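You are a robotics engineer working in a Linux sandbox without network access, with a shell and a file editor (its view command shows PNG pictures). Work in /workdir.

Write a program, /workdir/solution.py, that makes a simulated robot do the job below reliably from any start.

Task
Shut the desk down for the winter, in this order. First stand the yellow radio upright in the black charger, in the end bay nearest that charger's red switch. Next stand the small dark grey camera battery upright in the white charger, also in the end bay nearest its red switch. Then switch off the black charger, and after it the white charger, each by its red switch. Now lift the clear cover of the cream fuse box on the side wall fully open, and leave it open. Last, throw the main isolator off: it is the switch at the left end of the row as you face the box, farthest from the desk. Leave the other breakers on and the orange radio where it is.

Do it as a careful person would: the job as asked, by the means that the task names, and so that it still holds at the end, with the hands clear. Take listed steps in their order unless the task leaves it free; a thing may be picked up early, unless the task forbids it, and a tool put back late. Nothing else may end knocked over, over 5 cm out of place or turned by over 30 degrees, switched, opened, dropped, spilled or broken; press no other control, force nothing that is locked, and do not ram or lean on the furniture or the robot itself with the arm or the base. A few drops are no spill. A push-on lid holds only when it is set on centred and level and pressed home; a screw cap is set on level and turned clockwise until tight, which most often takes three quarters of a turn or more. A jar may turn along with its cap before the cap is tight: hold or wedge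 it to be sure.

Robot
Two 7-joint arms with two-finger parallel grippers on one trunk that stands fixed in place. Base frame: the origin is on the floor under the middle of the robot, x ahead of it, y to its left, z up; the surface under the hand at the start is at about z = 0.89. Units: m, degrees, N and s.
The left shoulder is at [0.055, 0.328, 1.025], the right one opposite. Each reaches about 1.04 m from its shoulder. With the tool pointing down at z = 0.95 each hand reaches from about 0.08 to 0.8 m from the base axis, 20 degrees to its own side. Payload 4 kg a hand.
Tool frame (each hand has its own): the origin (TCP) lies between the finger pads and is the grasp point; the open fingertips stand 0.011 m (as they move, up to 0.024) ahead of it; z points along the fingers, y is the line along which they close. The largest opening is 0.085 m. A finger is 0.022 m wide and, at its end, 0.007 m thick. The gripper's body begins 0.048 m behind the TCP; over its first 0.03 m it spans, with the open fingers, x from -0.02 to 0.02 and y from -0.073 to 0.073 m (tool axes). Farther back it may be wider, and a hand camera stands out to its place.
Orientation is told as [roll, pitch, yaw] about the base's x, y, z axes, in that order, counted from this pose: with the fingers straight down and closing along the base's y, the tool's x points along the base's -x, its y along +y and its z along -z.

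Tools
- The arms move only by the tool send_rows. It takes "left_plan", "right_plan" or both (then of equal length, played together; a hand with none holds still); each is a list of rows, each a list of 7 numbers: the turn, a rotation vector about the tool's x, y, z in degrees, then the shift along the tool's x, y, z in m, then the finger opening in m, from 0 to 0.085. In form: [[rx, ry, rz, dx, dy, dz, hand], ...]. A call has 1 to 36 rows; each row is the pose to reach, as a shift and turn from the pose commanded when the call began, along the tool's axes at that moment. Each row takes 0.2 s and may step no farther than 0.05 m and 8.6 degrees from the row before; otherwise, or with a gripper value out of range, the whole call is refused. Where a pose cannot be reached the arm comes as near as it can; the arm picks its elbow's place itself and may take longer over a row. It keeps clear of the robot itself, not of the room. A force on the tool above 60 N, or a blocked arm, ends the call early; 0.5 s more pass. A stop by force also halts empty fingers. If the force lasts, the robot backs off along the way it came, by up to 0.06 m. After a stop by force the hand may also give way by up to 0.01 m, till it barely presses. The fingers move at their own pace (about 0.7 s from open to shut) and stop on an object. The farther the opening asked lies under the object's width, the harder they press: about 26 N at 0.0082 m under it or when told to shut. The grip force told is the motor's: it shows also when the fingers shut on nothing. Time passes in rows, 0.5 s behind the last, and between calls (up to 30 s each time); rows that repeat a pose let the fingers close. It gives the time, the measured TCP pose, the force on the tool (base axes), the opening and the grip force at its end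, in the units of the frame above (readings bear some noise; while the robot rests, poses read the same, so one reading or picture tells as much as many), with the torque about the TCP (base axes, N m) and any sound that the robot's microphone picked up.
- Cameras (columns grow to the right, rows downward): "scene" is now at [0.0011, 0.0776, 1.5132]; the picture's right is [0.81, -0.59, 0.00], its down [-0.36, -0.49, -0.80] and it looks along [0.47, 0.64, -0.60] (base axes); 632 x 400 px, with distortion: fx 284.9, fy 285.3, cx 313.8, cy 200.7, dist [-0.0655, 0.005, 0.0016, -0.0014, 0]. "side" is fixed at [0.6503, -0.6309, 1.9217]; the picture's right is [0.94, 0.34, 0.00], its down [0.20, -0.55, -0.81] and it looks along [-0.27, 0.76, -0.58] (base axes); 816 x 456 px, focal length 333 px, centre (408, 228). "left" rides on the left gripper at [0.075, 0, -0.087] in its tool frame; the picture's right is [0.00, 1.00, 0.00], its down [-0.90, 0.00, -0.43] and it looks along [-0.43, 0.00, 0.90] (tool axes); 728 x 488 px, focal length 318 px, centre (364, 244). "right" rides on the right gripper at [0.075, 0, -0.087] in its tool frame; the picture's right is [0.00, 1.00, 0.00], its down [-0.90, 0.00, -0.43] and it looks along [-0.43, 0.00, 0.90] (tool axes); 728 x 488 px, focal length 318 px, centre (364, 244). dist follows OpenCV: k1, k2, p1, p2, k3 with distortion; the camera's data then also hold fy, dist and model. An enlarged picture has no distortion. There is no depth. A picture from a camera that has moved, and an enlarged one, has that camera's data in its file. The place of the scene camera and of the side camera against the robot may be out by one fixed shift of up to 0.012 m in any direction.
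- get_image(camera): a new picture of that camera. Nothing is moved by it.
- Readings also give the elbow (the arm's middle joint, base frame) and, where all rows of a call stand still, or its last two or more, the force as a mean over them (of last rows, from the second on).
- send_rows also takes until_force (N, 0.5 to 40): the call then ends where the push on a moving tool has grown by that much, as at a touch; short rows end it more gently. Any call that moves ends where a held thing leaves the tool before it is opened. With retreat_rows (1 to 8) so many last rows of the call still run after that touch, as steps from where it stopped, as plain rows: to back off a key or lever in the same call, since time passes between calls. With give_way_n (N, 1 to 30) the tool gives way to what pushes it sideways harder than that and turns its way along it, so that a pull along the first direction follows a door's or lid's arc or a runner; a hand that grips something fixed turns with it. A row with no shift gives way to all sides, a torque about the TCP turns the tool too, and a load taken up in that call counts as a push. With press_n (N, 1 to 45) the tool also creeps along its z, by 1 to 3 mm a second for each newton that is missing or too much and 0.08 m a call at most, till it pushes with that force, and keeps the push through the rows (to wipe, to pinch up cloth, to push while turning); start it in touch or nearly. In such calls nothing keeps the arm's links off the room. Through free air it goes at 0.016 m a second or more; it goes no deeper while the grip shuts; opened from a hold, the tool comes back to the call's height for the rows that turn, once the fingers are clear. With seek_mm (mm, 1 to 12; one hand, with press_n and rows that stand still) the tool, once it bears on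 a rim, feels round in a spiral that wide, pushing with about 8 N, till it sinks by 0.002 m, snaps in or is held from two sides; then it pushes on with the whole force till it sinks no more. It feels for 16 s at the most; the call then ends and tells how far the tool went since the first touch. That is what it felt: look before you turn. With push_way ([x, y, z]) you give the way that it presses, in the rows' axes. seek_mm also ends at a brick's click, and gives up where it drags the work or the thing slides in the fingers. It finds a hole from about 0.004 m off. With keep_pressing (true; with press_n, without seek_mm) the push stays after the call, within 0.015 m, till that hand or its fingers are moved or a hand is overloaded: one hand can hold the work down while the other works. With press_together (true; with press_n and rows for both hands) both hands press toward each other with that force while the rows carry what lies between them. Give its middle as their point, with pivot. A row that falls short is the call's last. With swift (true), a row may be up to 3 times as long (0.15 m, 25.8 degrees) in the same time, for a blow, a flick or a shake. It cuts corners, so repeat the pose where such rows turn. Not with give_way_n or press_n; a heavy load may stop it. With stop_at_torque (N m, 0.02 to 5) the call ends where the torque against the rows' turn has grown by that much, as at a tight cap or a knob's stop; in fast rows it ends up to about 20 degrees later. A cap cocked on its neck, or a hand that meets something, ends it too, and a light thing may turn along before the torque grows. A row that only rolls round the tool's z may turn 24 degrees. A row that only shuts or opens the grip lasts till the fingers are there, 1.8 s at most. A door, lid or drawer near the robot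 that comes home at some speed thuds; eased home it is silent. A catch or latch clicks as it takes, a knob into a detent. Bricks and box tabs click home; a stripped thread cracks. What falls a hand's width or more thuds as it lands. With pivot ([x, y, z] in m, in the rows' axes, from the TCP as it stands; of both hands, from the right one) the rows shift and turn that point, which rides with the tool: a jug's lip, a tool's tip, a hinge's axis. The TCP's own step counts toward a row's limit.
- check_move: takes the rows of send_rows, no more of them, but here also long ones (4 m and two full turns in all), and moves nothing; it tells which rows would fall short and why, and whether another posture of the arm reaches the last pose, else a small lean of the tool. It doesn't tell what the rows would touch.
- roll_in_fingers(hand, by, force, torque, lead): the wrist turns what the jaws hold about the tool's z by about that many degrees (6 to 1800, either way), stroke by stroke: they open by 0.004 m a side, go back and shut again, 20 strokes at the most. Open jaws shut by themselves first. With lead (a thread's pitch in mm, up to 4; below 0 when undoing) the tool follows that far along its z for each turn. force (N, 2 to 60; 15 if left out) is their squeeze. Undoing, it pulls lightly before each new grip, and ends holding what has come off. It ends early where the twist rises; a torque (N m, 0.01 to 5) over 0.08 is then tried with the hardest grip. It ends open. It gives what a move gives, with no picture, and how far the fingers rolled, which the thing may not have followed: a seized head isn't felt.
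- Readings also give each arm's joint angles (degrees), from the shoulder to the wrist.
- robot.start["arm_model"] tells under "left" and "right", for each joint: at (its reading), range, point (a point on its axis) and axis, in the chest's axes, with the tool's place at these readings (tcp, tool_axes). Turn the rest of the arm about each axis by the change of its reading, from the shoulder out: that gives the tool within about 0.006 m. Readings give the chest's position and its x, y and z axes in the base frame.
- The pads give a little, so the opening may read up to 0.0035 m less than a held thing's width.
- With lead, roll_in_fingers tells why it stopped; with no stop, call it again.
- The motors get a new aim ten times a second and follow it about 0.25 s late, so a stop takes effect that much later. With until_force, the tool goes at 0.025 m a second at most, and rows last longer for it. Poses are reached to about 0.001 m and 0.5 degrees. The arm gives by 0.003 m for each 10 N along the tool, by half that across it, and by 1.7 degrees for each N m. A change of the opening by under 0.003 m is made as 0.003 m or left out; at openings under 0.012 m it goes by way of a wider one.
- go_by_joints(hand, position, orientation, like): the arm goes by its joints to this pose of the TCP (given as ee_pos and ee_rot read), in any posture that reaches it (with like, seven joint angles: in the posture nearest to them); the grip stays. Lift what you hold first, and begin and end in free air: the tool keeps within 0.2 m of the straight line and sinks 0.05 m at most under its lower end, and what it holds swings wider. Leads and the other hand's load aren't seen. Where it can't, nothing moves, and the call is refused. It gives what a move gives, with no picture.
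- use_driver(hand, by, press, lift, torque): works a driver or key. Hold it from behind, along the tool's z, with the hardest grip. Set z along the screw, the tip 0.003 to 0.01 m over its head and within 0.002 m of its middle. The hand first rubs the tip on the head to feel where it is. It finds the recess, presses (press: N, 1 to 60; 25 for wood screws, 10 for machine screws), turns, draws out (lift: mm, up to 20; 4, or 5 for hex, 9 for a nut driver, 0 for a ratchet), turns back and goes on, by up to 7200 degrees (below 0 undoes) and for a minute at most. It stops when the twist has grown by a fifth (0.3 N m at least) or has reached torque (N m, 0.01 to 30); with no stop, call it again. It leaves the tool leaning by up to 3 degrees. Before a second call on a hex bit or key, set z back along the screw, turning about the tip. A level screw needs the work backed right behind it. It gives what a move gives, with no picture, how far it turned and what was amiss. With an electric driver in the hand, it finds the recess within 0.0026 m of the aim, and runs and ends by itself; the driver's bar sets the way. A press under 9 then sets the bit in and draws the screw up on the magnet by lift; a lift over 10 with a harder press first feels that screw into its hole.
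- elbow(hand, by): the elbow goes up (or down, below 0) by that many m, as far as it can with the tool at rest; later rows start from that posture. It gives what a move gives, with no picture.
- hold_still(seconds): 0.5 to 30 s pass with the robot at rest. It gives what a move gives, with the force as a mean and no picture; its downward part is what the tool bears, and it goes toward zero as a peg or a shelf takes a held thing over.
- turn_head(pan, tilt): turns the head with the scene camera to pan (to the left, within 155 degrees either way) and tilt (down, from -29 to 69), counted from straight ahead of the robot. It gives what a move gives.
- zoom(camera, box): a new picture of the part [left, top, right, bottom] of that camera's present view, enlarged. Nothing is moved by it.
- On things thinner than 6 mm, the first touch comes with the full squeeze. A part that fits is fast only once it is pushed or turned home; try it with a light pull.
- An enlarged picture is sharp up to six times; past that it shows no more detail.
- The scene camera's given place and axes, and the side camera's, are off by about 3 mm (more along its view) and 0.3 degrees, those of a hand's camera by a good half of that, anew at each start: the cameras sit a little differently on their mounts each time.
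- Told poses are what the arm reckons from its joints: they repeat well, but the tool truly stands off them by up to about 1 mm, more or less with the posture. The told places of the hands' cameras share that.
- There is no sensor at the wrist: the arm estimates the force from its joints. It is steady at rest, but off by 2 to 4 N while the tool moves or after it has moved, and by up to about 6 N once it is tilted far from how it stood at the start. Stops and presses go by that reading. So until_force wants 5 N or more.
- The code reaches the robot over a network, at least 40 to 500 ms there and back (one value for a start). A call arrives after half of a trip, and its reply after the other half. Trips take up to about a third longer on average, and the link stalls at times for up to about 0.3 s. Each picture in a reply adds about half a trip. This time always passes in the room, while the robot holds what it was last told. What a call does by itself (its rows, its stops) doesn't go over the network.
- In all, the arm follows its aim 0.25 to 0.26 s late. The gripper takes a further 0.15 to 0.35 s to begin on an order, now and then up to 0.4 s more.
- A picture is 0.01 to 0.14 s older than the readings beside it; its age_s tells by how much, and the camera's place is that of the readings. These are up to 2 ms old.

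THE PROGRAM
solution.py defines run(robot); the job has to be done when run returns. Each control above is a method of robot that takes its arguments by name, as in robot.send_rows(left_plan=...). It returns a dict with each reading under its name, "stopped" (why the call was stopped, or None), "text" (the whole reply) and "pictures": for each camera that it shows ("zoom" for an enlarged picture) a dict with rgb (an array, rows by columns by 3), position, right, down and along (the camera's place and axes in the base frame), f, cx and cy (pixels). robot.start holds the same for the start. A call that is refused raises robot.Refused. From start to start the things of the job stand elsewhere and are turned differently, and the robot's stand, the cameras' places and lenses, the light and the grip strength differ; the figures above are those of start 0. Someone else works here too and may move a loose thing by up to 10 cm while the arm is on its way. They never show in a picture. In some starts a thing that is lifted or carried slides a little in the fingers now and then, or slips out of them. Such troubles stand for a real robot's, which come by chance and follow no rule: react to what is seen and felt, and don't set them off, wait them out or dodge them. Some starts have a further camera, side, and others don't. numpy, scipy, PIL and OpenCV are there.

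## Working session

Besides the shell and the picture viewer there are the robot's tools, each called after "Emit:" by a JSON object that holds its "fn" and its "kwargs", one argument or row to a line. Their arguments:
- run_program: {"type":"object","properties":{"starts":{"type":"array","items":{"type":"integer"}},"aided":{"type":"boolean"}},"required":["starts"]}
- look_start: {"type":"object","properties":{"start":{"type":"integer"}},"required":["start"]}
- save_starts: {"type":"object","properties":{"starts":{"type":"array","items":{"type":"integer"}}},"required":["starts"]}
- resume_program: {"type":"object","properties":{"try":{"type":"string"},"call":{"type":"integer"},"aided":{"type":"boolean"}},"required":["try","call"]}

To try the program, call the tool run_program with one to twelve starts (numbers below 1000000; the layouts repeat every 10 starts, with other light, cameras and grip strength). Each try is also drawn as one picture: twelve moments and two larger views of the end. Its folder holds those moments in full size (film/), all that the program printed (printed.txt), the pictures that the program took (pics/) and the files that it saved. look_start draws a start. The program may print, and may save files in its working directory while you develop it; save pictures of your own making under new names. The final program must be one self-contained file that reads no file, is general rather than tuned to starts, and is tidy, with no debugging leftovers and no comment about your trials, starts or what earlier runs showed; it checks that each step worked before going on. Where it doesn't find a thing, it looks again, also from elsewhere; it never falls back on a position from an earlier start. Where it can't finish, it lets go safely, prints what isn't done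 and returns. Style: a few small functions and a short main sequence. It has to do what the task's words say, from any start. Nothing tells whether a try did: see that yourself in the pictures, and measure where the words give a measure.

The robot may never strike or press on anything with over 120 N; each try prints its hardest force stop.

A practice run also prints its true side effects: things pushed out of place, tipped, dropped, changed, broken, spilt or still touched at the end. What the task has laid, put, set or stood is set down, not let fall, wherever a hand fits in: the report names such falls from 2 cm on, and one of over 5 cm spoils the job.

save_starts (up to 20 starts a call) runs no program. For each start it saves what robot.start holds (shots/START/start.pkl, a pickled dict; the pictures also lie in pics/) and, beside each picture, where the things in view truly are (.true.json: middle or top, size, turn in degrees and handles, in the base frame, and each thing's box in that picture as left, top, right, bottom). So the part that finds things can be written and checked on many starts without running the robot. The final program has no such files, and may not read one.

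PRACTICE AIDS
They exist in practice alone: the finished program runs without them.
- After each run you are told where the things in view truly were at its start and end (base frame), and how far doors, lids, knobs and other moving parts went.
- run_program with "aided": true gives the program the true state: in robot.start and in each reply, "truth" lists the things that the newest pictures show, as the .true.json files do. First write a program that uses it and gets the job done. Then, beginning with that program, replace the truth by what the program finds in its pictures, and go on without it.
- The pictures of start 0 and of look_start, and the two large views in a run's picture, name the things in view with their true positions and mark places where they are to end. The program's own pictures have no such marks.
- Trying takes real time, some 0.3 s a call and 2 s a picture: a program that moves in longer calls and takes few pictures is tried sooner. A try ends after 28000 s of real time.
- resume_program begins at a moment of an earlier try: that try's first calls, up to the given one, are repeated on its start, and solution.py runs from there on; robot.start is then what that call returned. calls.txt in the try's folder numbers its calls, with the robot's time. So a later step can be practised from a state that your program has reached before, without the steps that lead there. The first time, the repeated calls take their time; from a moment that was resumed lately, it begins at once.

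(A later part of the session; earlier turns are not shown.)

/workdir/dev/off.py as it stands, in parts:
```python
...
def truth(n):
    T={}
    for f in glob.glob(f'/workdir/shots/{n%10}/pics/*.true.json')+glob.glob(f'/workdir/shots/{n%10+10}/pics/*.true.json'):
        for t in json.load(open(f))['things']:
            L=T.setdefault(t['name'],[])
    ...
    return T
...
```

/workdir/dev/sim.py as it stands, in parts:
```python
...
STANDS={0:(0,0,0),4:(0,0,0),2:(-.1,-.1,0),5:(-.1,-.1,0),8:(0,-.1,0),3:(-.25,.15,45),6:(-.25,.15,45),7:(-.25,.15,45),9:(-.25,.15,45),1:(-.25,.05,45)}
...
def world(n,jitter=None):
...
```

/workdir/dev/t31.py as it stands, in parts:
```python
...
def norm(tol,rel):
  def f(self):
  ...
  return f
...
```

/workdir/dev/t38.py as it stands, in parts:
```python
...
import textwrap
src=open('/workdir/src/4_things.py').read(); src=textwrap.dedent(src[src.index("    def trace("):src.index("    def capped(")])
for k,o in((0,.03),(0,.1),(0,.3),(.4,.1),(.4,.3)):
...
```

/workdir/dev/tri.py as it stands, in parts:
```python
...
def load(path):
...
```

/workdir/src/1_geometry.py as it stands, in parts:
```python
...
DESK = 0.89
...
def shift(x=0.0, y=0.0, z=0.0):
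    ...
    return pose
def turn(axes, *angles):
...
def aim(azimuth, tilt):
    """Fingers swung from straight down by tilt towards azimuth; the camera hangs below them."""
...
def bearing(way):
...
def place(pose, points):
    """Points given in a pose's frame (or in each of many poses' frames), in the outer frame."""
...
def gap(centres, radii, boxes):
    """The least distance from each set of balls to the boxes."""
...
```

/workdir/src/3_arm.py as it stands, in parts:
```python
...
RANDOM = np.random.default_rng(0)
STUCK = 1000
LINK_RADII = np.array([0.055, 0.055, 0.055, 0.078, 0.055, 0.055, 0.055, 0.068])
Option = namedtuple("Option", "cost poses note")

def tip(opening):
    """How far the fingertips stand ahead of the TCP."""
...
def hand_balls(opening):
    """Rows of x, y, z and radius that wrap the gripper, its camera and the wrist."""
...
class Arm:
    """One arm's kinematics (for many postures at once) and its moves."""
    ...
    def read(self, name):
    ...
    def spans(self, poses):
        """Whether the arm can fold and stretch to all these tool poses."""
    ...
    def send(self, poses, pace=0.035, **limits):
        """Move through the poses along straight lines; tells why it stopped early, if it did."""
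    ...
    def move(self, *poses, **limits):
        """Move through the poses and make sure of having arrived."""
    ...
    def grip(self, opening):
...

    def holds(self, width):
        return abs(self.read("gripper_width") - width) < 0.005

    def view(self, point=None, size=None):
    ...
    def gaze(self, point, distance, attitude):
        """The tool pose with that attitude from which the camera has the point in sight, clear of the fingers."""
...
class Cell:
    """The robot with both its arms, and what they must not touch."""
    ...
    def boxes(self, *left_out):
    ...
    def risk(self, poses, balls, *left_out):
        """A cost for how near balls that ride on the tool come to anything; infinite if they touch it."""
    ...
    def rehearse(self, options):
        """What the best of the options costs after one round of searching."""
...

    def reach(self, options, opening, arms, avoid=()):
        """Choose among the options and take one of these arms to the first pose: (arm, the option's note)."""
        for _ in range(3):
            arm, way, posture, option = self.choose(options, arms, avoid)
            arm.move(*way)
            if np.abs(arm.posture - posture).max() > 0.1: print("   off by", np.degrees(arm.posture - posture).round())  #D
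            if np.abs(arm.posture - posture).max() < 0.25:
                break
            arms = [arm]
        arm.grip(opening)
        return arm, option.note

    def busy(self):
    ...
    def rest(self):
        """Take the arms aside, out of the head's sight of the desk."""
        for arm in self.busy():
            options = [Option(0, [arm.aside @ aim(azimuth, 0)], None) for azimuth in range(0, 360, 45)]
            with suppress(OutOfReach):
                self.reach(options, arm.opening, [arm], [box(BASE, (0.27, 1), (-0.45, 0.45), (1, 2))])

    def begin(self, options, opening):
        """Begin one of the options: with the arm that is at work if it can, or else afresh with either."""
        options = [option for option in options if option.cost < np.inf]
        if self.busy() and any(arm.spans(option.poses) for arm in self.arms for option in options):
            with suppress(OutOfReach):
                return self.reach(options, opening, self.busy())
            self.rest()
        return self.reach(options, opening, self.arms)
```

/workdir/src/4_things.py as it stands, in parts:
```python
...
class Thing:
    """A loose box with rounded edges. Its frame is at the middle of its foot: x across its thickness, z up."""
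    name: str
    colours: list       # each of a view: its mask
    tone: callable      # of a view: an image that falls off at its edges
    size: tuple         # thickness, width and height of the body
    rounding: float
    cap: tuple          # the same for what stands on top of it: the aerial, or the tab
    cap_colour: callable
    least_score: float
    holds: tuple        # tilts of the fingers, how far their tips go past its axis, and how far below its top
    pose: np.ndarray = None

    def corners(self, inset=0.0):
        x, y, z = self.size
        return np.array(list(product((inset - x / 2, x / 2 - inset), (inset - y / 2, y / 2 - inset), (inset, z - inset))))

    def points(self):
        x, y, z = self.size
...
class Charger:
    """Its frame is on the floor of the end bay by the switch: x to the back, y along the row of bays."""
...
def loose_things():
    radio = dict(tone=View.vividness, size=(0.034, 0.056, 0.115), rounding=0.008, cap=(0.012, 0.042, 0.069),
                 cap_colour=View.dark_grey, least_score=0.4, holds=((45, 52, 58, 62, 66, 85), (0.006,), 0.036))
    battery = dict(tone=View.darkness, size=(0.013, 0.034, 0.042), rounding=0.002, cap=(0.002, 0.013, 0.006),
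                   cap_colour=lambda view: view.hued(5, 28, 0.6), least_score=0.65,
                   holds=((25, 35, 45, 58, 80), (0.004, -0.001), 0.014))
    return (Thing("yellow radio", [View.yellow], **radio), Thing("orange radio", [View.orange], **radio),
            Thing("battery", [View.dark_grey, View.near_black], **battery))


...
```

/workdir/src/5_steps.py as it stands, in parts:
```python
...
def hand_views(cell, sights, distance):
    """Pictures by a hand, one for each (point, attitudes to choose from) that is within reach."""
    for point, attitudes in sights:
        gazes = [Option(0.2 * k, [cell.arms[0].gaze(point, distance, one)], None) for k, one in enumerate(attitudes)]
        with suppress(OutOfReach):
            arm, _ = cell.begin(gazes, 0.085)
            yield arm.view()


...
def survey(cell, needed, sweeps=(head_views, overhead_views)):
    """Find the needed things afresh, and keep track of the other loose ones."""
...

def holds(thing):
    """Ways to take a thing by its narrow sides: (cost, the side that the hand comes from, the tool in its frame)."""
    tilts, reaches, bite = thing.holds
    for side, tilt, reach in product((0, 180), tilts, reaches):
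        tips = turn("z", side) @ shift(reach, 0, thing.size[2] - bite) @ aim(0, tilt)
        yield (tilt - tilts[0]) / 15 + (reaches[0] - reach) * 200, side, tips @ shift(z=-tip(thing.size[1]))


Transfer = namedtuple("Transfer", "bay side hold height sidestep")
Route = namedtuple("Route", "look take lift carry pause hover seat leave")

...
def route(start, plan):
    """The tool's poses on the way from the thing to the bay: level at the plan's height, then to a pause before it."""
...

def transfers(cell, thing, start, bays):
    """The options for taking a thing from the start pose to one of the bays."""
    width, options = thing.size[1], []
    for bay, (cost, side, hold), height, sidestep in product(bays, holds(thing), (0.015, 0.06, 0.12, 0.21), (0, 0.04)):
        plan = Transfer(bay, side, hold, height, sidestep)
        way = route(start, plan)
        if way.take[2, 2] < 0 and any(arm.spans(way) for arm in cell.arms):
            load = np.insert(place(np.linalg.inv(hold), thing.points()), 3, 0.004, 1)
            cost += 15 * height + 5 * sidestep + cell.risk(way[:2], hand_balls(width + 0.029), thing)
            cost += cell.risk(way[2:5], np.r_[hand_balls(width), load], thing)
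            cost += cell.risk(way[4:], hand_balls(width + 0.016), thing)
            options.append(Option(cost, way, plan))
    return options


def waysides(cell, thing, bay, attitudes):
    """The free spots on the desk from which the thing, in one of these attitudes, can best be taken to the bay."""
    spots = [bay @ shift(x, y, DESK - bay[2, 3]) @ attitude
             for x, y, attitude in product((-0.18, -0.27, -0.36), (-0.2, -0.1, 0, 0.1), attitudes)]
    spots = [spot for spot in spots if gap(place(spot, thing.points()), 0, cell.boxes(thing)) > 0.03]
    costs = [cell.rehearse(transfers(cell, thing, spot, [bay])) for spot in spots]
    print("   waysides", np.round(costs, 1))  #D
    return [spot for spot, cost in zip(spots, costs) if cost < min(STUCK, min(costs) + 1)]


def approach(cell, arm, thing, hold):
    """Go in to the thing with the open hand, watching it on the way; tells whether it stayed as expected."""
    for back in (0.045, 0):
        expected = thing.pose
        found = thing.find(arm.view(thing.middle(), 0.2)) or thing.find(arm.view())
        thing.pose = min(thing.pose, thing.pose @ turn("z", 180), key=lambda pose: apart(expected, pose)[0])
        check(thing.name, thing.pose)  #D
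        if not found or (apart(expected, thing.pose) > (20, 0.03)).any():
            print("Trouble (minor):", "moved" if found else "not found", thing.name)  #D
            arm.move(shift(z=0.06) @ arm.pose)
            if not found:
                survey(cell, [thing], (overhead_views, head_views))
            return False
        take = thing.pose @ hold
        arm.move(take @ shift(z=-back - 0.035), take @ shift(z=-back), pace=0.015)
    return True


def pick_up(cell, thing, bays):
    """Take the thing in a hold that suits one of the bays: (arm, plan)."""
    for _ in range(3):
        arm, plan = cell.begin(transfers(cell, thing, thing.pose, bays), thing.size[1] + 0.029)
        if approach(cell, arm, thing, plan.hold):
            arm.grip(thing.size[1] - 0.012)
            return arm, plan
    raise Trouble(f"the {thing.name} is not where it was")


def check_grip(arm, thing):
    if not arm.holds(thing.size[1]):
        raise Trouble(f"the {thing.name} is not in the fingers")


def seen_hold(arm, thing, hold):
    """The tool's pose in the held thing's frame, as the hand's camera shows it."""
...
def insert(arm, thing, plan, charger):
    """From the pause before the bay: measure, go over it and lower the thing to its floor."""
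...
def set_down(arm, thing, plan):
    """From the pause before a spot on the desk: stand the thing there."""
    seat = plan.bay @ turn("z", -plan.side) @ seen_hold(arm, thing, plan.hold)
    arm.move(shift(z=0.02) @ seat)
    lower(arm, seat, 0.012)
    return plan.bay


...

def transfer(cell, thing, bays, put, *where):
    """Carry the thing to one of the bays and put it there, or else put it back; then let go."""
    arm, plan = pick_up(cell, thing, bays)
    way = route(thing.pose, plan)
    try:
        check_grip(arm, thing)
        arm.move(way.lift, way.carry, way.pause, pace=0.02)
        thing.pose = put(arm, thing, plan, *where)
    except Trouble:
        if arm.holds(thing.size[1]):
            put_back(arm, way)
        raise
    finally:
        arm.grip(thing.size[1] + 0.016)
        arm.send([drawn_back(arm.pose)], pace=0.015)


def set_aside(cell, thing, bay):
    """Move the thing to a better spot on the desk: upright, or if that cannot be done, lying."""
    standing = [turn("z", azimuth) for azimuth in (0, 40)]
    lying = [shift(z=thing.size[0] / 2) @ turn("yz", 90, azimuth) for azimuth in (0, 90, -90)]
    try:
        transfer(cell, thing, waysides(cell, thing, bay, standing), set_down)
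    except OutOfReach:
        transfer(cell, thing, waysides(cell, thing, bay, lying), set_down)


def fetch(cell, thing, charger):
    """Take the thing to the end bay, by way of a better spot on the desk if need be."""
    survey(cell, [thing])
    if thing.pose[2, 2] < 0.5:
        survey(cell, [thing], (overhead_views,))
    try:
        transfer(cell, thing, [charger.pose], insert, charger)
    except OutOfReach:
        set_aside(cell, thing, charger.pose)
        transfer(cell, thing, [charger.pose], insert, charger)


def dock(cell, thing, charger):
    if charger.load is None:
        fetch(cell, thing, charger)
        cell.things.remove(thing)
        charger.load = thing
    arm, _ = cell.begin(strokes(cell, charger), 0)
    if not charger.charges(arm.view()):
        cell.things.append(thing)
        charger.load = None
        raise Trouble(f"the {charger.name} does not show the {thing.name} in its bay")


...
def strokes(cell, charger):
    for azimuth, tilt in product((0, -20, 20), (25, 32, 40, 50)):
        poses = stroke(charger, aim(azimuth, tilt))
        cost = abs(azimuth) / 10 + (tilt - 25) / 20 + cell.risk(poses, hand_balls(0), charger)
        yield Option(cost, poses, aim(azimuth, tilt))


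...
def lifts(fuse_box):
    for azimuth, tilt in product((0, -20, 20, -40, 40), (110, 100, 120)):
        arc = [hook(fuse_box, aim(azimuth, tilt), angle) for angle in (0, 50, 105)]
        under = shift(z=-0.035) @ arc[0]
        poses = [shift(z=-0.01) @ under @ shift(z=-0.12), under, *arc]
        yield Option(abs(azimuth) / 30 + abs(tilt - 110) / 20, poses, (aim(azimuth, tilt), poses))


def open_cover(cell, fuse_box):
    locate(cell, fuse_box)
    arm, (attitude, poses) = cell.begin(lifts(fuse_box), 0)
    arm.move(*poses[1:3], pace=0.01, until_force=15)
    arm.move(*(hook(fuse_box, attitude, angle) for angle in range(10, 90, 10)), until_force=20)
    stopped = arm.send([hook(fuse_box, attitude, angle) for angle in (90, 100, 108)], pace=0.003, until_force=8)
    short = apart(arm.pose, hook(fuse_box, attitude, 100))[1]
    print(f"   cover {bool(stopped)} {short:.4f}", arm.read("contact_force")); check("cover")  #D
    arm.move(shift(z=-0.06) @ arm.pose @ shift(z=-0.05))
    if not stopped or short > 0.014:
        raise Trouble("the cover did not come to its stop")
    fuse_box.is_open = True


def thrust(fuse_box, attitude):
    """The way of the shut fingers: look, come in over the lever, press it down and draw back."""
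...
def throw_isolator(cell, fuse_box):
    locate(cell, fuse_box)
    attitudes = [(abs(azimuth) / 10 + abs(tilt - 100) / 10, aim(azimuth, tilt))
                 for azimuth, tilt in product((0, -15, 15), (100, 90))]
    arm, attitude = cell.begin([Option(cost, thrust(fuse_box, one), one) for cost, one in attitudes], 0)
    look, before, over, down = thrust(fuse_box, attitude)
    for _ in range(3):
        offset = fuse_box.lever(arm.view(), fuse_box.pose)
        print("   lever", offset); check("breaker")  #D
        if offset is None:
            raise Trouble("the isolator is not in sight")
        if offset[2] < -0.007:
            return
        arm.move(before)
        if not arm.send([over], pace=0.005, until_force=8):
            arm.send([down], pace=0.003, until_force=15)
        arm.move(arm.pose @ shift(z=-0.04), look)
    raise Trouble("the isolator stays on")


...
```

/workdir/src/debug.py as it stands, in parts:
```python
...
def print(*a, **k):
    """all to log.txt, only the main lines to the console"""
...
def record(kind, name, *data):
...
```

```bash
cd /workdir/dev; cat rec.py; cat > t40.py <<'E'
exec(open('/workdir/dev/rec.py').read())
for d in sorted(glob.glob('/workdir/runs/0[12]*')):
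    try: R=pickle.load(open(d+'/record.pkl','rb'))
    except Exception: continue
    n=int(d.split('start')[1]); T=truth(n%10); out=[]
    for name in ('beach radio','camera battery'):
        seq=[]
        for r in R:
            for u in r[4]:
                if u['name']==name:
                    c=np.round(u['centre'],2)
                    if not any(np.linalg.norm(c-s)<.015 for s in seq): seq.append(c)
        st=[np.array(t['centre']) for t in T.get(name,[])]
        out.append(name[:5]+' '+' '.join(('*' if any(np.linalg.norm(s-x)<.015 for x in st) else '')+str(s[:3].tolist()) for s in seq if s[2]<(0.99 if 'radio' in name else 0.915)))
    print(d[14:],' | '.join(out))
E
python3 t40.py
```

```text
exec(open('/workdir/dev/sim.py').read())
def records(run):
    import os
    d=glob.glob(f'/workdir/runs/{run}')[0]; files=sorted(glob.glob(d+'/pics/*_zoom.png'))
    if not os.path.exists(d+'/record.pkl'): return []
    return [(files[n],kind,name,data,truth) for n,kind,name,data,truth in pickle.load(open(d+'/record.pkl','rb')) if n<len(files)]
013_start41 beach *[0.68, -0.08, 0.98] [0.85, -0.18, 0.98] | camer *[0.64, -0.24, 0.91]
013_start42 beach *[0.57, 0.44, 0.98] [0.58, 0.62, 0.98] | camer *[0.62, 0.17, 0.91]
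013_start44 beach *[0.47, 0.26, 0.98] *[0.48, 0.52, 0.98] | camer *[0.52, 0.3, 0.91]
014_start50 beach *[0.44, 0.31, 0.98] *[0.48, 0.52, 0.98] | camer *[0.28, 0.19, 0.91]
015_start60 beach *[0.44, 0.31, 0.98] *[0.48, 0.52, 0.98] | camer *[0.28, 0.19, 0.91]
016_start63 beach *[0.61, -0.43, 0.98] *[0.78, -0.25, 0.98] | camer *[0.47, -0.39, 0.91]
016_start70 beach *[0.44, 0.31, 0.98] *[0.48, 0.52, 0.98] | camer *[0.28, 0.19, 0.91]
017_start61 beach *[0.68, -0.08, 0.98] [0.85, -0.18, 0.98] [0.68, -0.14, 0.98] | camer *[0.64, -0.24, 0.91]
017_start62 beach *[0.57, 0.44, 0.98] [0.58, 0.62, 0.98] | camer *[0.62, 0.17, 0.91]
017_start64 beach *[0.47, 0.26, 0.98] *[0.48, 0.52, 0.98] | camer *[0.52, 0.3, 0.91]
017_start80 beach *[0.44, 0.31, 0.98] *[0.48, 0.52, 0.98] [0.5, 0.46, 0.91] [0.38, 0.57, 0.91] | camer *[0.28, 0.19, 0.91]
018_start65 beach *[0.49, 0.44, 0.98] [0.58, 0.62, 0.98] | camer *[0.54, 0.33, 0.91]
018_start66 beach *[0.49, -0.3, 0.98] *[0.78, -0.25, 0.98] | camer *[0.62, -0.28, 0.91]
018_start67 beach *[0.54, -0.27, 0.98] *[0.78, -0.25, 0.98] [0.56, -0.28, 0.98] [0.76, -0.4, 0.98] | camer *[0.48, -0.43, 0.91] [0.53, -0.63, 0.91]
018_start68 beach *[0.4, 0.37, 0.98] [0.48, 0.62, 0.98] [0.49, 0.42, 0.98] | camer *[0.56, 0.22, 0.91]
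018_start69 beach *[0.62, -0.23, 0.98] *[0.78, -0.25, 0.98] | camer *[0.41, -0.57, 0.91]
018_start90 beach *[0.44, 0.31, 0.98] *[0.48, 0.52, 0.98] | camer *[0.28, 0.19, 0.91] [0.3, 0.17, 0.9]
018_start91 beach *[0.68, -0.08, 0.98] [0.85, -0.18, 0.98] [0.69, -0.23, 0.98] | camer *[0.64, -0.24, 0.91]
020_start67 beach *[0.54, -0.27, 0.98] *[0.78, -0.25, 0.98] | camer *[0.48, -0.43, 0.91]
020_start90 beach *[0.44, 0.31, 0.98] *[0.48, 0.52, 0.98] | camer *[0.28, 0.19, 0.91]
020_start92 beach *[0.57, 0.44, 0.98] [0.58, 0.62, 0.98] | camer *[0.62, 0.17, 0.91]
020_start93 beach *[0.61, -0.43, 0.98] *[0.78, -0.25, 0.98] [0.73, -0.44, 0.98] | camer *[0.47, -0.39, 0.91] [0.5, -0.52, 0.91]
020_start94 beach *[0.47, 0.26, 0.98] *[0.48, 0.52, 0.98] | camer *[0.52, 0.3, 0.91]
020_start95 beach *[0.49, 0.44, 0.98] [0.58, 0.62, 0.98] | camer *[0.54, 0.33, 0.91]
```

```bash
cd /workdir/dev; cat > t41.py <<'E'
exec(open('/workdir/dev/sim.py').read())
for n in range(10):
    with contextlib.redirect_stdout(io.StringIO()): cell,yel,ora,bat,black,white,R=world(n)
    I=np.linalg.inv(R)
    print(n,STANDS[n],*[f"{t.name[:3]} {(I@t.pose)[:2,3].round(3)} {bearing((I@t.pose)[:3,1])%180:.0f}" for t in (yel,bat,ora)])
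E
python3 t41.py; cat off.py
```

```text
0 (0, 0, 0) yel [0.435 0.308] 49 bat [0.278 0.19 ] 109 ora [0.478 0.52 ] 85
1 (-0.25, 0.05, 45) yel [0.283 0.474] 29 bat [0.366 0.332] 138 ora [0.478 0.52 ] 0
2 (-0.1, -0.1, 0) yel [0.467 0.342] 97 bat [0.519 0.068] 13 ora [0.478 0.52 ] 0
3 (-0.25, 0.15, 45) yel [0.49  0.279] 138 bat [0.358 0.208] 172 ora [0.478 0.52 ] 85
4 (0, 0, 0) yel [0.467 0.261] 64 bat [0.517 0.3  ] 88 ora [0.478 0.52 ] 85
5 (-0.1, -0.1, 0) yel [0.389 0.336] 157 bat [0.436 0.23 ] 14 ora [0.478 0.52 ] 0
6 (-0.25, 0.15, 45) yel [0.306 0.281] 66 bat [0.386 0.392] 125 ora [0.478 0.52 ] 85
7 (-0.25, 0.15, 45) yel [0.323 0.34 ] 128 bat [0.395 0.183] 163 ora [0.478 0.52 ] 85
8 (0, -0.1, 0) yel [0.405 0.272] 161 bat [0.564 0.12 ] 21 ora [0.478 0.52 ] 0
9 (-0.25, 0.15, 45) yel [0.352 0.428] 89 bat [0.446 0.04 ] 175 ora [0.478 0.52 ] 85
import pickle,sys,glob,json,numpy as np
for _f in sorted(glob.glob('/workdir/src/[0-9]_*.py'))+['/workdir/src/debug.py']: exec(compile(open(_f).read(),_f,'exec'))
np.set_printoptions(precision=4,suppress=True,linewidth=200)
class Fake:
    def __init__(s,n): s.start=pickle.load(open(f'/workdir/shots/{n}/start.pkl','rb'))
I=np.eye(4)
def pic(path):
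    path=path.replace('.png',''); p=json.load(open(path+'.json')); p['rgb']=cv2.imread(path+'.png')[:,:,::-1].copy(); return View(p)
def truth(n):
    T={}
    for f in glob.glob(f'/workdir/shots/{n%10}/pics/*.true.json')+glob.glob(f'/workdir/shots/{n%10+10}/pics/*.true.json'):
        for t in json.load(open(f))['things']:
            L=T.setdefault(t['name'],[])
            if not any(np.allclose(t.get('centre',t.get('top')),u.get('centre',u.get('top')),atol=.01) for u in L): L.append(t)
    return T
def overlay(v,th,pose,mask=None,k=4,r=40,out=300):
    c=v.pixels(th.middle(pose)); im=(v.rgb[:,:,::-1]*255).astype(np.uint8).copy(); k=out/(2*r)
    M=np.array([[k,0,out/2-k*c[0]],[0,k,out/2-k*c[1]]]); a=cv2.warpAffine(np.clip(im*1.5,0,255).astype(np.uint8),M,(out,out),flags=cv2.INTER_LINEAR)
    if mask is not None:
        m=cv2.warpAffine(mask.astype(np.uint8)*255,M,(out,out),flags=cv2.INTER_LINEAR)>127
        cv2.drawContours(a,cv2.findContours(m.astype(np.uint8),cv2.RETR_LIST,cv2.CHAIN_APPROX_NONE)[0],-1,(0,255,0),1)
    S=np.random.default_rng(0).normal(size=(200,3)); S/=np.linalg.norm(S,axis=1,keepdims=True)
    P=v.pixels(place(pose,(th.corners(th.rounding)[:,None]+S*th.rounding).reshape(-1,3)))@M[:,:2].T+M[:,2]
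    cv2.polylines(a,[cv2.convexHull((P*8).astype(np.int32))],True,(255,0,255),1,cv2.LINE_AA,3); return a
def sheet(ims,cols,name='/workdir/v/a.png'):
    ims=list(ims)+[np.zeros_like(ims[0])]*(-len(ims)%cols); cv2.imwrite(name,np.vstack([np.hstack(ims[i:i+cols]) for i in range(0,len(ims),cols)]))
def true_pose(t): return shift(t['centre'][0],t['centre'][1],t['foot_top_z'][0])@turn('z',t['yaw']-90)
```

```bash
cd /workdir; cp -r src /tmp/src_ctx5; python3 - <<'E'
import re
def sub(f,a,b,n=1):
    s=open(f).read(); assert s.count(a)>=1,(f,a); 
    if n==1: assert s.count(a)==1,(f,a,s.count(a))
    open(f,'w').write(s.replace(a,b))
A='src/3_arm.py'; S='src/5_steps.py'; T='src/4_things.py'
sub(A,'Option = namedtuple("Option", "cost poses note")','Option = namedtuple("Option", "cost poses opening note")')
sub(A,'def reach(self, options, opening, arms, avoid=()):','def reach(self, options, arms, avoid=()):')
sub(A,'        arm.grip(opening)\n        return arm, option.note','        arm.grip(option.opening)\n        return arm, option.note')
sub(A,'[arm.aside @ aim(azimuth, 0)], None)','[arm.aside @ aim(azimuth, 0)], arm.opening, None)')
sub(A,'self.reach(options, arm.opening, [arm],','self.reach(options, [arm],')
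sub(A,'def begin(self, options, opening):','def begin(self, options):')
sub(A,'self.reach(options, opening, self.busy())','self.reach(options, self.busy())')
sub(A,'self.reach(options, opening, self.arms)','self.reach(options, self.arms)')
sub(S,'''        gazes = [Option(0.2 * k, [cell.arms[0].gaze(point, distance, one)], None) for k, one in enumerate(attitudes)]
        with suppress(OutOfReach):
            arm, _ = cell.begin(gazes, 0.085)''','''        gazes = [cell.arms[0].gaze(point, distance, attitude) for attitude in attitudes]
        with suppress(OutOfReach):
            arm, _ = cell.begin(Option(0.2 * k, [gaze], 0.085, None) for k, gaze in enumerate(gazes))''')
sub(S,'''def holds(thing):
    """Ways to take a thing by its narrow sides: (cost, the side that the hand comes from, the tool in its frame)."""
    tilts, reaches, bite = thing.holds
    for side, tilt, reach in product((0, 180), tilts, reaches):
        tips = turn("z", side) @ shift(reach, 0, thing.size[2] - bite) @ aim(0, tilt)
        yield (tilt - tilts[0]) / 15 + (reaches[0] - reach) * 200, side, tips @ shift(z=-tip(thing.size[1]))


Transfer = namedtuple("Transfer", "bay side hold height sidestep")
''','''def holds(thing, sides):
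    """Ways to take a thing from these sides: (cost, side, the width between the fingers, the tool in its frame)."""
    tilts, reaches, bite = thing.holds
    for side, tilt, reach in product(sides, tilts, reaches):
        depth, width = thing.size[1::-1] if side % 180 else thing.size[:2]
        tips = turn("z", side) @ shift(reach - depth / 2, 0, thing.size[2] - bite) @ aim(0, tilt)
        yield (tilt - tilts[0]) / 15 + (reaches[0] - reach) * 200, side, width, tips @ shift(z=-tip(width))


Transfer = namedtuple("Transfer", "bay side width hold height sidestep")
''')
sub(S,'''def transfers(cell, thing, start, bays):
    """The options for taking a thing from the start pose to one of the bays."""
    width, options = thing.size[1], []
    for bay, (cost, side, hold), height, sidestep in product(bays, holds(thing), (0.015, 0.06, 0.12, 0.21), (0, 0.04)):
        plan = Transfer(bay, side, hold, height, sidestep)
        way = route(start, plan)
        if way.take[2, 2] < 0 and any(arm.spans(way) for arm in cell.arms):
            load = np.insert(place(np.linalg.inv(hold), thing.points()), 3, 0.004, 1)
            cost += 15 * height + 5 * sidestep + cell.risk(way[:2], hand_balls(width + 0.029), thing)
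            cost += cell.risk(way[2:5], np.r_[hand_balls(width), load], thing)
            cost += cell.risk(way[4:], hand_balls(width + 0.016), thing)
            options.append(Option(cost, way, plan))
    return options
''','''def transfers(cell, thing, start, bays, swing=0):
    """The options for taking a thing from the start pose to one of the bays, which the hand comes to from the front
    or swung round by a right angle."""
    for cost, side, width, hold in holds(thing, (swing, swing + 180)):
        cost += cell.risk([start @ hold @ shift(z=-0.1), start @ hold], hand_balls(width + 0.029), thing)
        load = np.insert(place(np.linalg.inv(hold), thing.points()), 3, 0.004, 1)
        for bay, height, sidestep in product(bays, (0.015, 0.06, 0.12, 0.21), (0, 0.04)) if cost < np.inf else ():
            plan = Transfer(bay @ turn("z", swing), side, width, hold, height, sidestep)
            way = route(start, plan)
            if way.take[2, 2] < 0 and any(arm.spans(way) for arm in cell.arms):
                risks = (cell.risk(way[2:5], np.r_[hand_balls(width), load], thing),
                         cell.risk(way[4:], hand_balls(width + 0.016), thing))
                yield Option(cost + 15 * height + 5 * sidestep + sum(risks), way, width + 0.029, plan)
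''')
sub(S,'''def pick_up(cell, thing, bays):
    """Take the thing in a hold that suits one of the bays: (arm, plan)."""
    for _ in range(3):
        arm, plan = cell.begin(transfers(cell, thing, thing.pose, bays), thing.size[1] + 0.029)
        if approach(cell, arm, thing, plan.hold):
            arm.grip(thing.size[1] - 0.012)
''','''def pick_up(cell, thing, bays, swings):
    """Take the thing in a hold that suits one of the bays: (arm, plan)."""
    for _ in range(3):
        arm, plan = cell.begin(option for swing in swings for option in transfers(cell, thing, thing.pose, bays, swing))
        if approach(cell, arm, thing, plan.hold):
            arm.grip(plan.width - 0.012)
''')
sub(S,'''def check_grip(arm, thing):
    if not arm.holds(thing.size[1]):''','''def check_grip(arm, thing):
    if not arm.holds():''')
sub(A,'''    def holds(self, width):
        return abs(self.read("gripper_width") - width) < 0.005
''','''    def clasp(self, width):
        self.grip(width - SQUEEZE)

    def holds(self):
        """Whether the fingers have stopped on something of the width that they clasped."""
        return abs(self.read("gripper_width") - self.opening - SQUEEZE) < 0.005
''')
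sub(A,'STUCK = 1000\n','STUCK = 1000\nSQUEEZE = 0.012\n')
sub(S,'arm.grip(plan.width - 0.012)','arm.clasp(plan.width)')
sub(S,'''    seat = plan.bay @ turn("z", -plan.side) @ seen_hold(arm, thing, plan.hold)
    arm.move(shift(z=0.02) @ seat)
    lower(arm, seat, 0.012)
    return plan.bay
''','''    spot = plan.bay @ turn("z", -plan.side)
    seat = spot @ seen_hold(arm, thing, plan.hold)
    arm.move(shift(z=0.02) @ seat)
    lower(arm, seat, 0.012)
    return spot
''')
sub(S,'''def transfer(cell, thing, bays, put, *where):
    """Carry the thing to one of the bays and put it there, or else put it back; then let go."""
    arm, plan = pick_up(cell, thing, bays)''','''def transfer(cell, thing, bays, swings, put, *where):
    """Carry the thing to one of the bays and put it there, or else put it back; then let go."""
    arm, plan = pick_up(cell, thing, bays, swings)''')
sub(S,'if arm.holds(thing.size[1]):','if arm.holds():')
sub(S,'arm.grip(thing.size[1] + 0.016)','arm.grip(plan.width + 0.016)')
sub(S,'waysides(cell, thing, bay, standing), set_down)','waysides(cell, thing, bay, standing), (0, 90, -90), set_down)')
sub(S,'waysides(cell, thing, bay, lying), set_down)','waysides(cell, thing, bay, lying), (0,), set_down)')
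sub(S,'[charger.pose], insert, charger)','[charger.pose], (0,), insert, charger)',2)
sub(S,'cell.begin(strokes(cell, charger), 0)','cell.begin(strokes(cell, charger))',2)
sub(S,'yield Option(cost, poses, aim(azimuth, tilt))','yield Option(cost, poses, 0, aim(azimuth, tilt))')
sub(S,'poses, (aim(azimuth, tilt), poses))','poses, 0, (aim(azimuth, tilt), poses))')
sub(S,'cell.begin(lifts(fuse_box), 0)','cell.begin(lifts(fuse_box))')
sub(S,'cell.begin([Option(cost, thrust(fuse_box, one), one) for cost, one in attitudes], 0)','cell.begin(Option(cost, thrust(fuse_box, one), 0, one) for cost, one in attitudes)')
sub(T,'(0.006,), 0.036)','(0.023,), 0.036)')
sub(T,'(0.004, -0.001), 0.014)','(0.0105, 0.0055), 0.014)')
sub(T,'how far their tips go past its axis,','how far their tips go past its near face,')
E
cd dev; cat > s2.py <<'E'
# stress: whole random layouts (any stand), both fetches.  s2.py seed count [only k]
exec(open('/workdir/dev/e2e.py').read().split("def rehearse")[0])
g=globals()
Arm.view=lambda *a:None; Thing.find=lambda *a:True; Charger.refit=lambda *a:None; Charger.charges=lambda *a:True; Cell.view=lambda *a:None; Charger.find=lambda *a:True
g['seen_hold']=lambda a,t,h:h; g['survey']=lambda cell,*a:cell.rest()
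def lower(arm,seat,depth): arm.send([seat]); return 0
Arm.holds=lambda *a:True
seed,count=int(sys.argv[1]),int(sys.argv[2]); only=[int(a) for a in sys.argv[3:]]
rng=np.random.default_rng(seed); good=0
for k in range(count):
    n=int(rng.choice([0,2,8,3,1])); buf=io.StringIO(); t=time.time()
    while 1:
        a=rng.uniform([.27,.25,0],[.5,.48,180]); b=rng.uniform([.27,.03,0],[.57,.4,180])
        if dist(a[:2],b[:2])>.06 and dist(a[:2],(.478,.52))>.11: break
    if only and k not in only: continue
    RANDOM=np.random.default_rng(k)
    with contextlib.redirect_stdout(io.StringIO()): cell,yel,ora,bat,black,white,R=world(n)
    yel.pose=R@shift(*a[:2],DESK)@turn('z',a[2]-90); bat.pose=R@shift(*b[:2],DESK)@turn('z',b[2]-90); ora.pose=R@shift(.478,.52,DESK)@turn('z',-5)
    res='ok'
    with contextlib.redirect_stdout(buf):
        for th,ch in ((yel,black),(bat,white)):
            print('STEP')
            try: dock(cell,th,ch)
            except Trouble as e: res='FAIL-'+th.name[0]; break
    out=[]; good+=res=='ok'
    for l in buf.getvalue().split('\n'):
        w=l.split()
        if l.startswith('   plan'): out.append(w[1][0]+w[2][1:]+':'+w[4].split('.')[0])
        elif l.startswith('STEP'): out.append('|')
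        elif l.startswith('   waysides'): out.append('W')
    if res!='ok' or 'W' in out or only: print(k,n,res,f'{time.time()-t:.0f}s',a.round(2),b.round(2),' '.join(out),flush=True)
print(good,'of',count)
E
export OMP_NUM_THREADS=1; (timeout 570 python3 s2.py 1 40 > /tmp/s2_a.txt 2>&1 &) ; timeout 570 python3 s2.py 2 40 > /tmp/s2_b.txt 2>&1;  cat /tmp/s2_a.txt; echo; cat /tmp/s2_b.txt
```

```text
8 1 FAIL-y 7s [0.38 0.31 1.28] [  0.46   0.3  150.4 ] | W W
9 1 FAIL-b 14s [  0.33   0.3  115.08] [ 0.51  0.39 27.09] | r1:9 r1:4 | r0:2 W W
16 0 ok 29s [ 0.37  0.4  82.07] [  0.45   0.34 130.77] | W r6:8 r0:1 l1:6 l0:2 | l0:1 l0:6 l0:1
19 2 ok 32s [ 0.32  0.28 91.09] [  0.51   0.14 138.38] | W l1:3 l1:6 l0:2 | l0:1 l0:7 l0:1
28 0 ok 20s [  0.36   0.43 108.92] [  0.53   0.3  108.33] | W r5:4 r2:2 l1:7 l0:3 | l0:1 l0:6 l0:1
30 8 FAIL-b 34s [0.39 0.39 6.1 ] [  0.33   0.28 102.7 ] | l1:7 l1:3 | l0:1 l1:8 W W l0:2
33 2 ok 21s [  0.28   0.35 123.34] [0.32 0.17 3.57] | W l0:1 l6:9 l1:4 | l0:1 l1:7 l0:1
34 2 ok 26s [ 0.32  0.35 83.38] [0.54 0.15 3.86] | W l0:3 l0:1 l1:6 l1:3 | l0:2 l2:9 l1:3
38 8 ok 22s [  0.28   0.44 141.62] [  0.54   0.28 124.72] | W l0:1 l0:1 l1:7 l0:2 | l0:1 l0:7 l0:1
37 of 40

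0 1 FAIL-b 13s [ 0.34  0.44 16.54] [ 0.45  0.3  33.82] | r0:8 r1:4 | r0:1 W W
1 2 FAIL-y 45s [  0.28   0.31 118.34] [ 0.44  0.09 77.87] | W r7:5
9 1 FAIL-b 13s [ 0.32  0.41 99.92] [  0.28   0.14 166.89] | r1:8 r1:3 | r0:2 W W
17 3 FAIL-b 10s [  0.36   0.47 108.93] [  0.56   0.05 158.88] | r0:7 r0:2 | r0:1 W W
19 8 ok 25s [ 0.48  0.4  36.9 ] [  0.35   0.2  147.29] | W l1:4 l1:7 l0:3 | l0:1 l1:7 l0:2
20 8 ok 22s [  0.29   0.36 105.93] [  0.46   0.29 160.45] | W l2:5 l3:7 l0:2 | l0:1 l0:7 l0:1
21 0 FAIL-y 31s [ 0.33  0.29 70.31] [  0.44   0.39 127.89] | W W
29 0 ok 19s [0.44 0.31 2.12] [ 0.54  0.38 30.64] | l5:9 l0:3 | l0:1 W l1:3 l0:6 l0:1
30 2 ok 19s [  0.37   0.39 178.02] [ 0.56  0.4  44.2 ] | l1:7 l1:4 | l0:1 W l0:3 l0:6 l0:1
35 1 FAIL-y 3s [ 0.46  0.36 49.89] [  0.4    0.13 132.06] | W W
37 0 ok 36s [ 0.28  0.42 65.5 ] [0.47 0.11 3.92] | W l1:4 l0:1 l1:6 l0:2 | l0:1 l1:8 l0:1
39 2 ok 29s [ 0.3   0.35 79.82] [ 0.48  0.16 88.65] | W l1:3 l0:1 l1:6 l1:3 | l0:3 l0:7 l0:1
34 of 40
```

```bash
cd /workdir/dev; sed -i "s/elif l.startswith('   waysides'): out.append('W')/elif l.startswith('   waysides'): out.append('W'+(' '.join(w[1:]).replace('1000.','x') if only else ''))/" s2.py; sed -i 's/print("   waysides", np.round(costs, 1))  #D/print("   waysides", *(min(99, int(c)) for c in costs))  #D/' ../src/5_steps.py; export OMP_NUM_THREADS=1; (timeout 570 python3 s2.py 1 40 8 9 30 > /tmp/s2_a.txt 2>&1 &) ; timeout 570 python3 s2.py 2 40 0 1 9 17 21 35 > /tmp/s2_b.txt 2>&1;  cat /tmp/s2_a.txt; echo; cat /tmp/s2_b.txt
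```

```text
8 1 FAIL-y 5s [0.38 0.31 1.28] [  0.46   0.3  150.4 ] | W99 99 99 99 99 99 99 99 99 99 W99 99 99 99 99 99 99 99 99 99
9 1 FAIL-b 9s [  0.33   0.3  115.08] [ 0.51  0.39 27.09] | r1:9 r1:4 | r0:2 W99 99 99 99 99 99 99 99 99 99 99 99 W99 99 99 99 99 99 99 99 99 99 99 99 99 99 99 99 99 99 99 99 99
30 8 FAIL-b 27s [0.39 0.39 6.1 ] [  0.33   0.28 102.7 ] | l1:7 l1:3 | l0:1 l1:8 W99 99 99 99 99 99 99 99 99 99 99 99 W99 99 10 99 99 99 99 11 99 10 99 99 11 99 10 99 10 99 99 11 99 l0:2
0 of 40

0 1 FAIL-b 9s [ 0.34  0.44 16.54] [ 0.45  0.3  33.82] | r0:8 r1:4 | r0:1 W99 99 99 99 99 99 99 99 99 99 99 99 W99 99 99 99 99 99 99 99 99 99 99 99 99 99 99 99 99 99 99 99 99
1 2 FAIL-y 26s [  0.28   0.31 118.34] [ 0.44  0.09 77.87] | W6 7 99 7 99 7 99 99 99 99 7 99 99 5 99 7 8 r7:5
9 1 FAIL-b 8s [ 0.32  0.41 99.92] [  0.28   0.14 166.89] | r1:8 r1:3 | r0:2 W99 99 99 99 99 99 99 99 99 99 99 99 W99 99 99 99 99 99 99 99 99 99 99 99 99 99 99 99 99 99 99 99 99
17 3 FAIL-b 9s [  0.36   0.47 108.93] [  0.56   0.05 158.88] | r0:7 r0:2 | r0:1 W99 99 99 99 99 99 99 99 99 99 99 99 W99 99 99 99 99 99 99 99 99 99 99 99 99 99 99 99 99 99 99 99 99
21 0 FAIL-y 21s [ 0.33  0.29 70.31] [  0.44   0.39 127.89] | W99 99 99 6 99 99 99 7 99 99 99 99 99 99 W13 99 9 99 99 99 99 99 99 99 99 99 99 99
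35 1 FAIL-y 2s [ 0.46  0.36 49.89] [  0.4    0.13 132.06] | W99 99 99 99 99 99 99 99 99 99 99 99 99 99 99 99 99 W99 99 99 99 99 99 99 99 99 99 99 99 99 99 99 99 99 99 99
0 of 40
```

```bash
cd /workdir; python3 - <<'E'
def sub(f,a,b,n=1):
    s=open(f).read(); assert s.count(a)==n,(f,a,s.count(a))
    open(f,'w').write(s.replace(a,b))
S='src/5_steps.py'
sub(S,'cell.rehearse(transfers(cell, thing, spot, [bay]))','cell.rehearse(list(transfers(cell, thing, spot, [bay])))')
E
cd dev;  export OMP_NUM_THREADS=1; (timeout 570 python3 s2.py 1 40 8 9 30 > /tmp/s2_a.txt 2>&1 &) ; timeout 570 python3 s2.py 2 40 0 1 9 17 21 35 > /tmp/s2_b.txt 2>&1;  cat /tmp/s2_a.txt; echo; cat /tmp/s2_b.txt
```

```text
8 1 ok 16s [0.38 0.31 1.28] [  0.46   0.3  150.4 ] | W99 99 99 99 99 8 99 8 99 10 l1:3 l0:1 r1:8 r1:3 | r0:2 r1:7 r0:1
9 1 ok 14s [  0.33   0.3  115.08] [ 0.51  0.39 27.09] | r1:9 r1:4 | r0:2 W7 99 7 7 99 99 99 8 99 99 9 99 r1:3 r0:7 r0:1
30 8 ok 19s [0.39 0.39 6.1 ] [  0.33   0.28 102.7 ] | l1:7 l1:3 | l0:1 l1:8 W99 99 9 99 99 99 8 99 99 99 99 99 l5:8 l2:9 l0:1
3 of 40

0 1 ok 19s [ 0.34  0.44 16.54] [ 0.45  0.3  33.82] | r0:8 r1:4 | r0:1 W7 99 7 7 8 99 7 7 8 99 7 7 r1:3 r2:7 r0:1
1 2 FAIL-y 23s [  0.28   0.31 118.34] [ 0.44  0.09 77.87] | W6 7 99 7 99 7 99 99 99 99 7 99 99 5 99 7 8 r7:5
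9 1 ok 17s [ 0.32  0.41 99.92] [  0.28   0.14 166.89] | r1:8 r1:3 | r0:2 W8 99 8 7 7 99 7 7 8 99 99 7 r1:3 r1:8 r0:1
17 3 ok 17s [  0.36   0.47 108.93] [  0.56   0.05 158.88] | r0:7 r0:2 | r0:1 W6 99 6 9 6 7 6 99 6 6 6 7 r0:2 r0:6 r0:1
21 0 FAIL-y 20s [ 0.33  0.29 70.31] [  0.44   0.39 127.89] | W99 99 99 6 99 99 99 7 99 99 99 99 99 99 W13 99 9 99 99 99 99 99 99 99 99 99 99 99
35 1 ok 13s [ 0.46  0.36 49.89] [  0.4    0.13 132.06] | W9 12 99 8 99 99 9 9 8 99 99 9 9 99 99 99 10 r0:2 r1:8 r1:3 | r0:2 r0:7 r0:1
4 of 40
```

```bash
cd /workdir; python3 - <<'E'
def sub(f,a,b,n=1):
    s=open(f).read(); assert s.count(a)==n,(f,a,s.count(a))
    open(f,'w').write(s.replace(a,b))
S='src/5_steps.py'
s=open(S).read()
i=s.index('def transfers('); j=s.index('def approach(')
s=s[:i]+'''def transfers(cell, thing, start, goals):
    """The options for taking a thing from the start pose to one of the goals."""
    for goal in goals:
        for cost, side, width, hold in holds(thing, goal.sides):
            load = np.insert(place(np.linalg.inv(hold), thing.points()), 3, 0.004, 1)
            for height, sidestep in product((0.015, 0.06, 0.12, 0.21), (0, 0.04)):
                plan = Transfer(goal.bay, side, width, hold, height, sidestep)
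                way = route(start, plan)
                if way.take[2, 2] < 0 and any(arm.spans(way) for arm in cell.arms):
                    legs = ((way[:2], hand_balls(width + 0.029)), (way[2:5], np.r_[hand_balls(width), load]),
                            (way[4:], hand_balls(width + 0.016)))
                    risk = sum(cell.risk(poses, balls, thing) for poses, balls in legs)
                    yield Option(goal.cost + cost + 15 * height + 5 * sidestep + risk, way, width + 0.029, plan)


def waysides(cell, thing, goal, attitudes, swings):
    """The free spots on the desk from which the thing, in one of these attitudes, can best be taken to the goal.
    The hand may come to them swung round from the front by right angles, and so hold the thing by other sides."""
    spots = [goal.bay @ shift(x, y, DESK - goal.bay[2, 3]) @ attitude
             for x, y, attitude in product((-0.18, -0.27, -0.36), (-0.2, -0.1, 0, 0.1), attitudes)]
    spots = [spot for spot in spots if gap(place(spot, thing.points()), 0, cell.boxes(thing)) > 0.03]
    costs = [cell.rehearse(list(transfers(cell, thing, spot, [goal]))) for spot in spots]
    print("   waysides", *(min(99, int(c)) for c in costs))  #D
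    return [Goal(costs[k], spots[k] @ turn("z", swing), (swing, swing + 180))
            for k in np.argsort(costs)[:8] for swing in swings if costs[k] < STUCK]


'''+s[j:]
open(S,'w').write(s)
sub(S,'Transfer = namedtuple(','Goal = namedtuple("Goal", "cost bay sides")\nTransfer = namedtuple(')
sub(S,'''def pick_up(cell, thing, bays, swings):
    """Take the thing in a hold that suits one of the bays: (arm, plan)."""
    for _ in range(3):
        arm, plan = cell.begin(option for swing in swings for option in transfers(cell, thing, thing.pose, bays, swing))''','''def pick_up(cell, thing, goals):
    """Take the thing in a hold that suits one of the goals: (arm, plan)."""
    for _ in range(3):
        arm, plan = cell.begin(transfers(cell, thing, thing.pose, goals))''')
sub(S,'''def transfer(cell, thing, bays, swings, put, *where):
    """Carry the thing to one of the bays and put it there, or else put it back; then let go."""
    arm, plan = pick_up(cell, thing, bays, swings)''','''def transfer(cell, thing, goals, put, *where):
    """Carry the thing to one of the goals and put it there, or else put it back; then let go."""
    arm, plan = pick_up(cell, thing, goals)''')
sub(S,'def set_aside(cell, thing, bay):','def set_aside(cell, thing, goal):')
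sub(S,'for azimuth in (0, 40)]','for azimuth in (0, 40, -40)]')
sub(S,'waysides(cell, thing, bay, standing), (0, 90, -90), set_down)','waysides(cell, thing, goal, standing, (0, 90, -90)), set_down)')
sub(S,'waysides(cell, thing, bay, lying), (0,), set_down)','waysides(cell, thing, goal, lying, (0,)), set_down)')
sub(S,'[charger.pose], (0,), insert, charger)','[goal], insert, charger)',2)
sub(S,'set_aside(cell, thing, charger.pose)','set_aside(cell, thing, goal)')
sub(S,'''        survey(cell, [thing], (overhead_views,))
    try:''','''        survey(cell, [thing], (overhead_views,))
    goal = Goal(0, charger.pose, (0, 180))
    try:''')
E
cd dev; sed -i "s/except Trouble as e: res='FAIL-'+th.name\[0\]; break/except Trouble as e: res='FAIL-'+th.name[0]+' '+str(e)[:30]; break/" s2.py; export OMP_NUM_THREADS=1; (timeout 570 python3 s2.py 3 45 > /tmp/s2_a.txt 2>&1 &) ; timeout 570 python3 s2.py 2 40 > /tmp/s2_b.txt 2>&1;  cat /tmp/s2_a.txt; echo; cat /tmp/s2_b.txt
```

```text
6 1 ok 22s [  0.47   0.27 152.96] [ 0.39  0.21 26.34] | W r1:12 r1:8 r1:3 | r0:1 r0:6 r0:1
14 0 ok 23s [ 0.33  0.38 57.22] [ 0.46  0.25 18.79] | W l1:11 l2:10 l0:3 | l0:1 l1:7 l0:2
15 0 ok 20s [  0.37   0.34 127.2 ] [ 0.3   0.09 92.27] | W l0:8 l0:1 l1:6 l0:2 | l0:1 l1:7 l0:1
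19 8 ok 27s [ 0.27  0.26 74.83] [  0.52   0.12 120.44] | W l1:8 l5:7 l0:2 | l0:2 l1:7 l0:1
21 8 ok 25s [  0.34   0.4  110.7 ] [0.51 0.21 4.86] | W l2:10 l3:8 l1:4 | l5:2 l1:7 l0:1
23 8 ok 29s [  0.29   0.45 157.73] [ 0.56  0.08 20.77] | W l0:8 l5:7 l0:2 | l0:2 l0:8 l0:2
24 0 ok 32s [ 0.36  0.31 68.8 ] [ 0.47  0.09 87.69] | W l2:10 l3:2 l0:5 l0:2 | l0:1 l0:6 l0:1
27 8 ok 26s [  0.37   0.41 132.86] [  0.41   0.27 120.41] | W l0:7 l7:9 l1:3 | l0:2 l1:8 l0:2
32 0 ok 18s [ 0.39  0.34 91.78] [ 0.52  0.31 11.54] | W l3:12 l2:7 l0:2 | l0:1 l0:7 l0:2
34 0 ok 31s [ 0.4   0.3  33.68] [  0.57   0.03 124.36] | l0:5 l1:3 | l0:1 W l0:9 l0:6 l0:1
35 3 ok 27s [0.47 0.3  8.74] [ 0.39  0.15 83.09] | W r0:8 r0:5 r0:2 | r0:2 r0:7 r0:1
37 8 ok 57s [  0.33   0.3  117.17] [ 0.28  0.12 54.71] | W l1:8 l1:7 l0:2 | l0:1 W l1:10 l1:7 l0:1

0 1 ok 25s [ 0.34  0.44 16.54] [ 0.45  0.3  33.82] | r0:8 r1:4 | r0:1 W r1:11 r1:7 r0:2
1 2 ok 33s [  0.28   0.31 118.34] [ 0.44  0.09 77.87] | W l1:8 l0:1 l1:6 l1:3 | l0:1 l1:7 l0:1
9 1 ok 30s [ 0.32  0.41 99.92] [  0.28   0.14 166.89] | r1:8 r1:3 | r0:2 W r1:10 r1:8 r0:1
17 3 ok 31s [  0.36   0.47 108.93] [  0.56   0.05 158.88] | r0:7 r0:2 | r0:1 W r0:8 r0:6 r0:1
19 8 ok 27s [ 0.48  0.4  36.9 ] [  0.35   0.2  147.29] | W l1:9 l0:2 l0:5 l0:2 | l0:1 l0:6 l0:1
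20 8 ok 25s [  0.29   0.36 105.93] [  0.46   0.29 160.45] | W l2:11 l3:7 l0:3 | l0:1 l0:7 l0:1
21 0 ok 25s [ 0.33  0.29 70.31] [  0.44   0.39 127.89] | W l5:14 l1:9 l0:2 | l0:1 l1:7 l0:2
29 0 ok 32s [0.44 0.31 2.12] [ 0.54  0.38 30.64] | l5:9 l0:3 | l0:1 W l1:9 l0:6 l0:1
30 2 ok 28s [  0.37   0.39 178.02] [ 0.56  0.4  44.2 ] | l1:7 l1:4 | l0:1 W l1:11 l2:6 l0:1
35 1 ok 17s [ 0.46  0.36 49.89] [  0.4    0.13 132.06] | W r0:11 r1:8 r1:3 | r0:2 r1:7 r0:1
37 0 ok 23s [ 0.28  0.42 65.5 ] [0.47 0.11 3.92] | W l1:10 l6:8 l0:2 | l0:2 l1:8 l0:2
39 2 ok 36s [ 0.3   0.35 79.82] [ 0.48  0.16 88.65] | W l2:10 l1:7 l0:3 | l0:2 l1:7 l0:1
40 of 40
```

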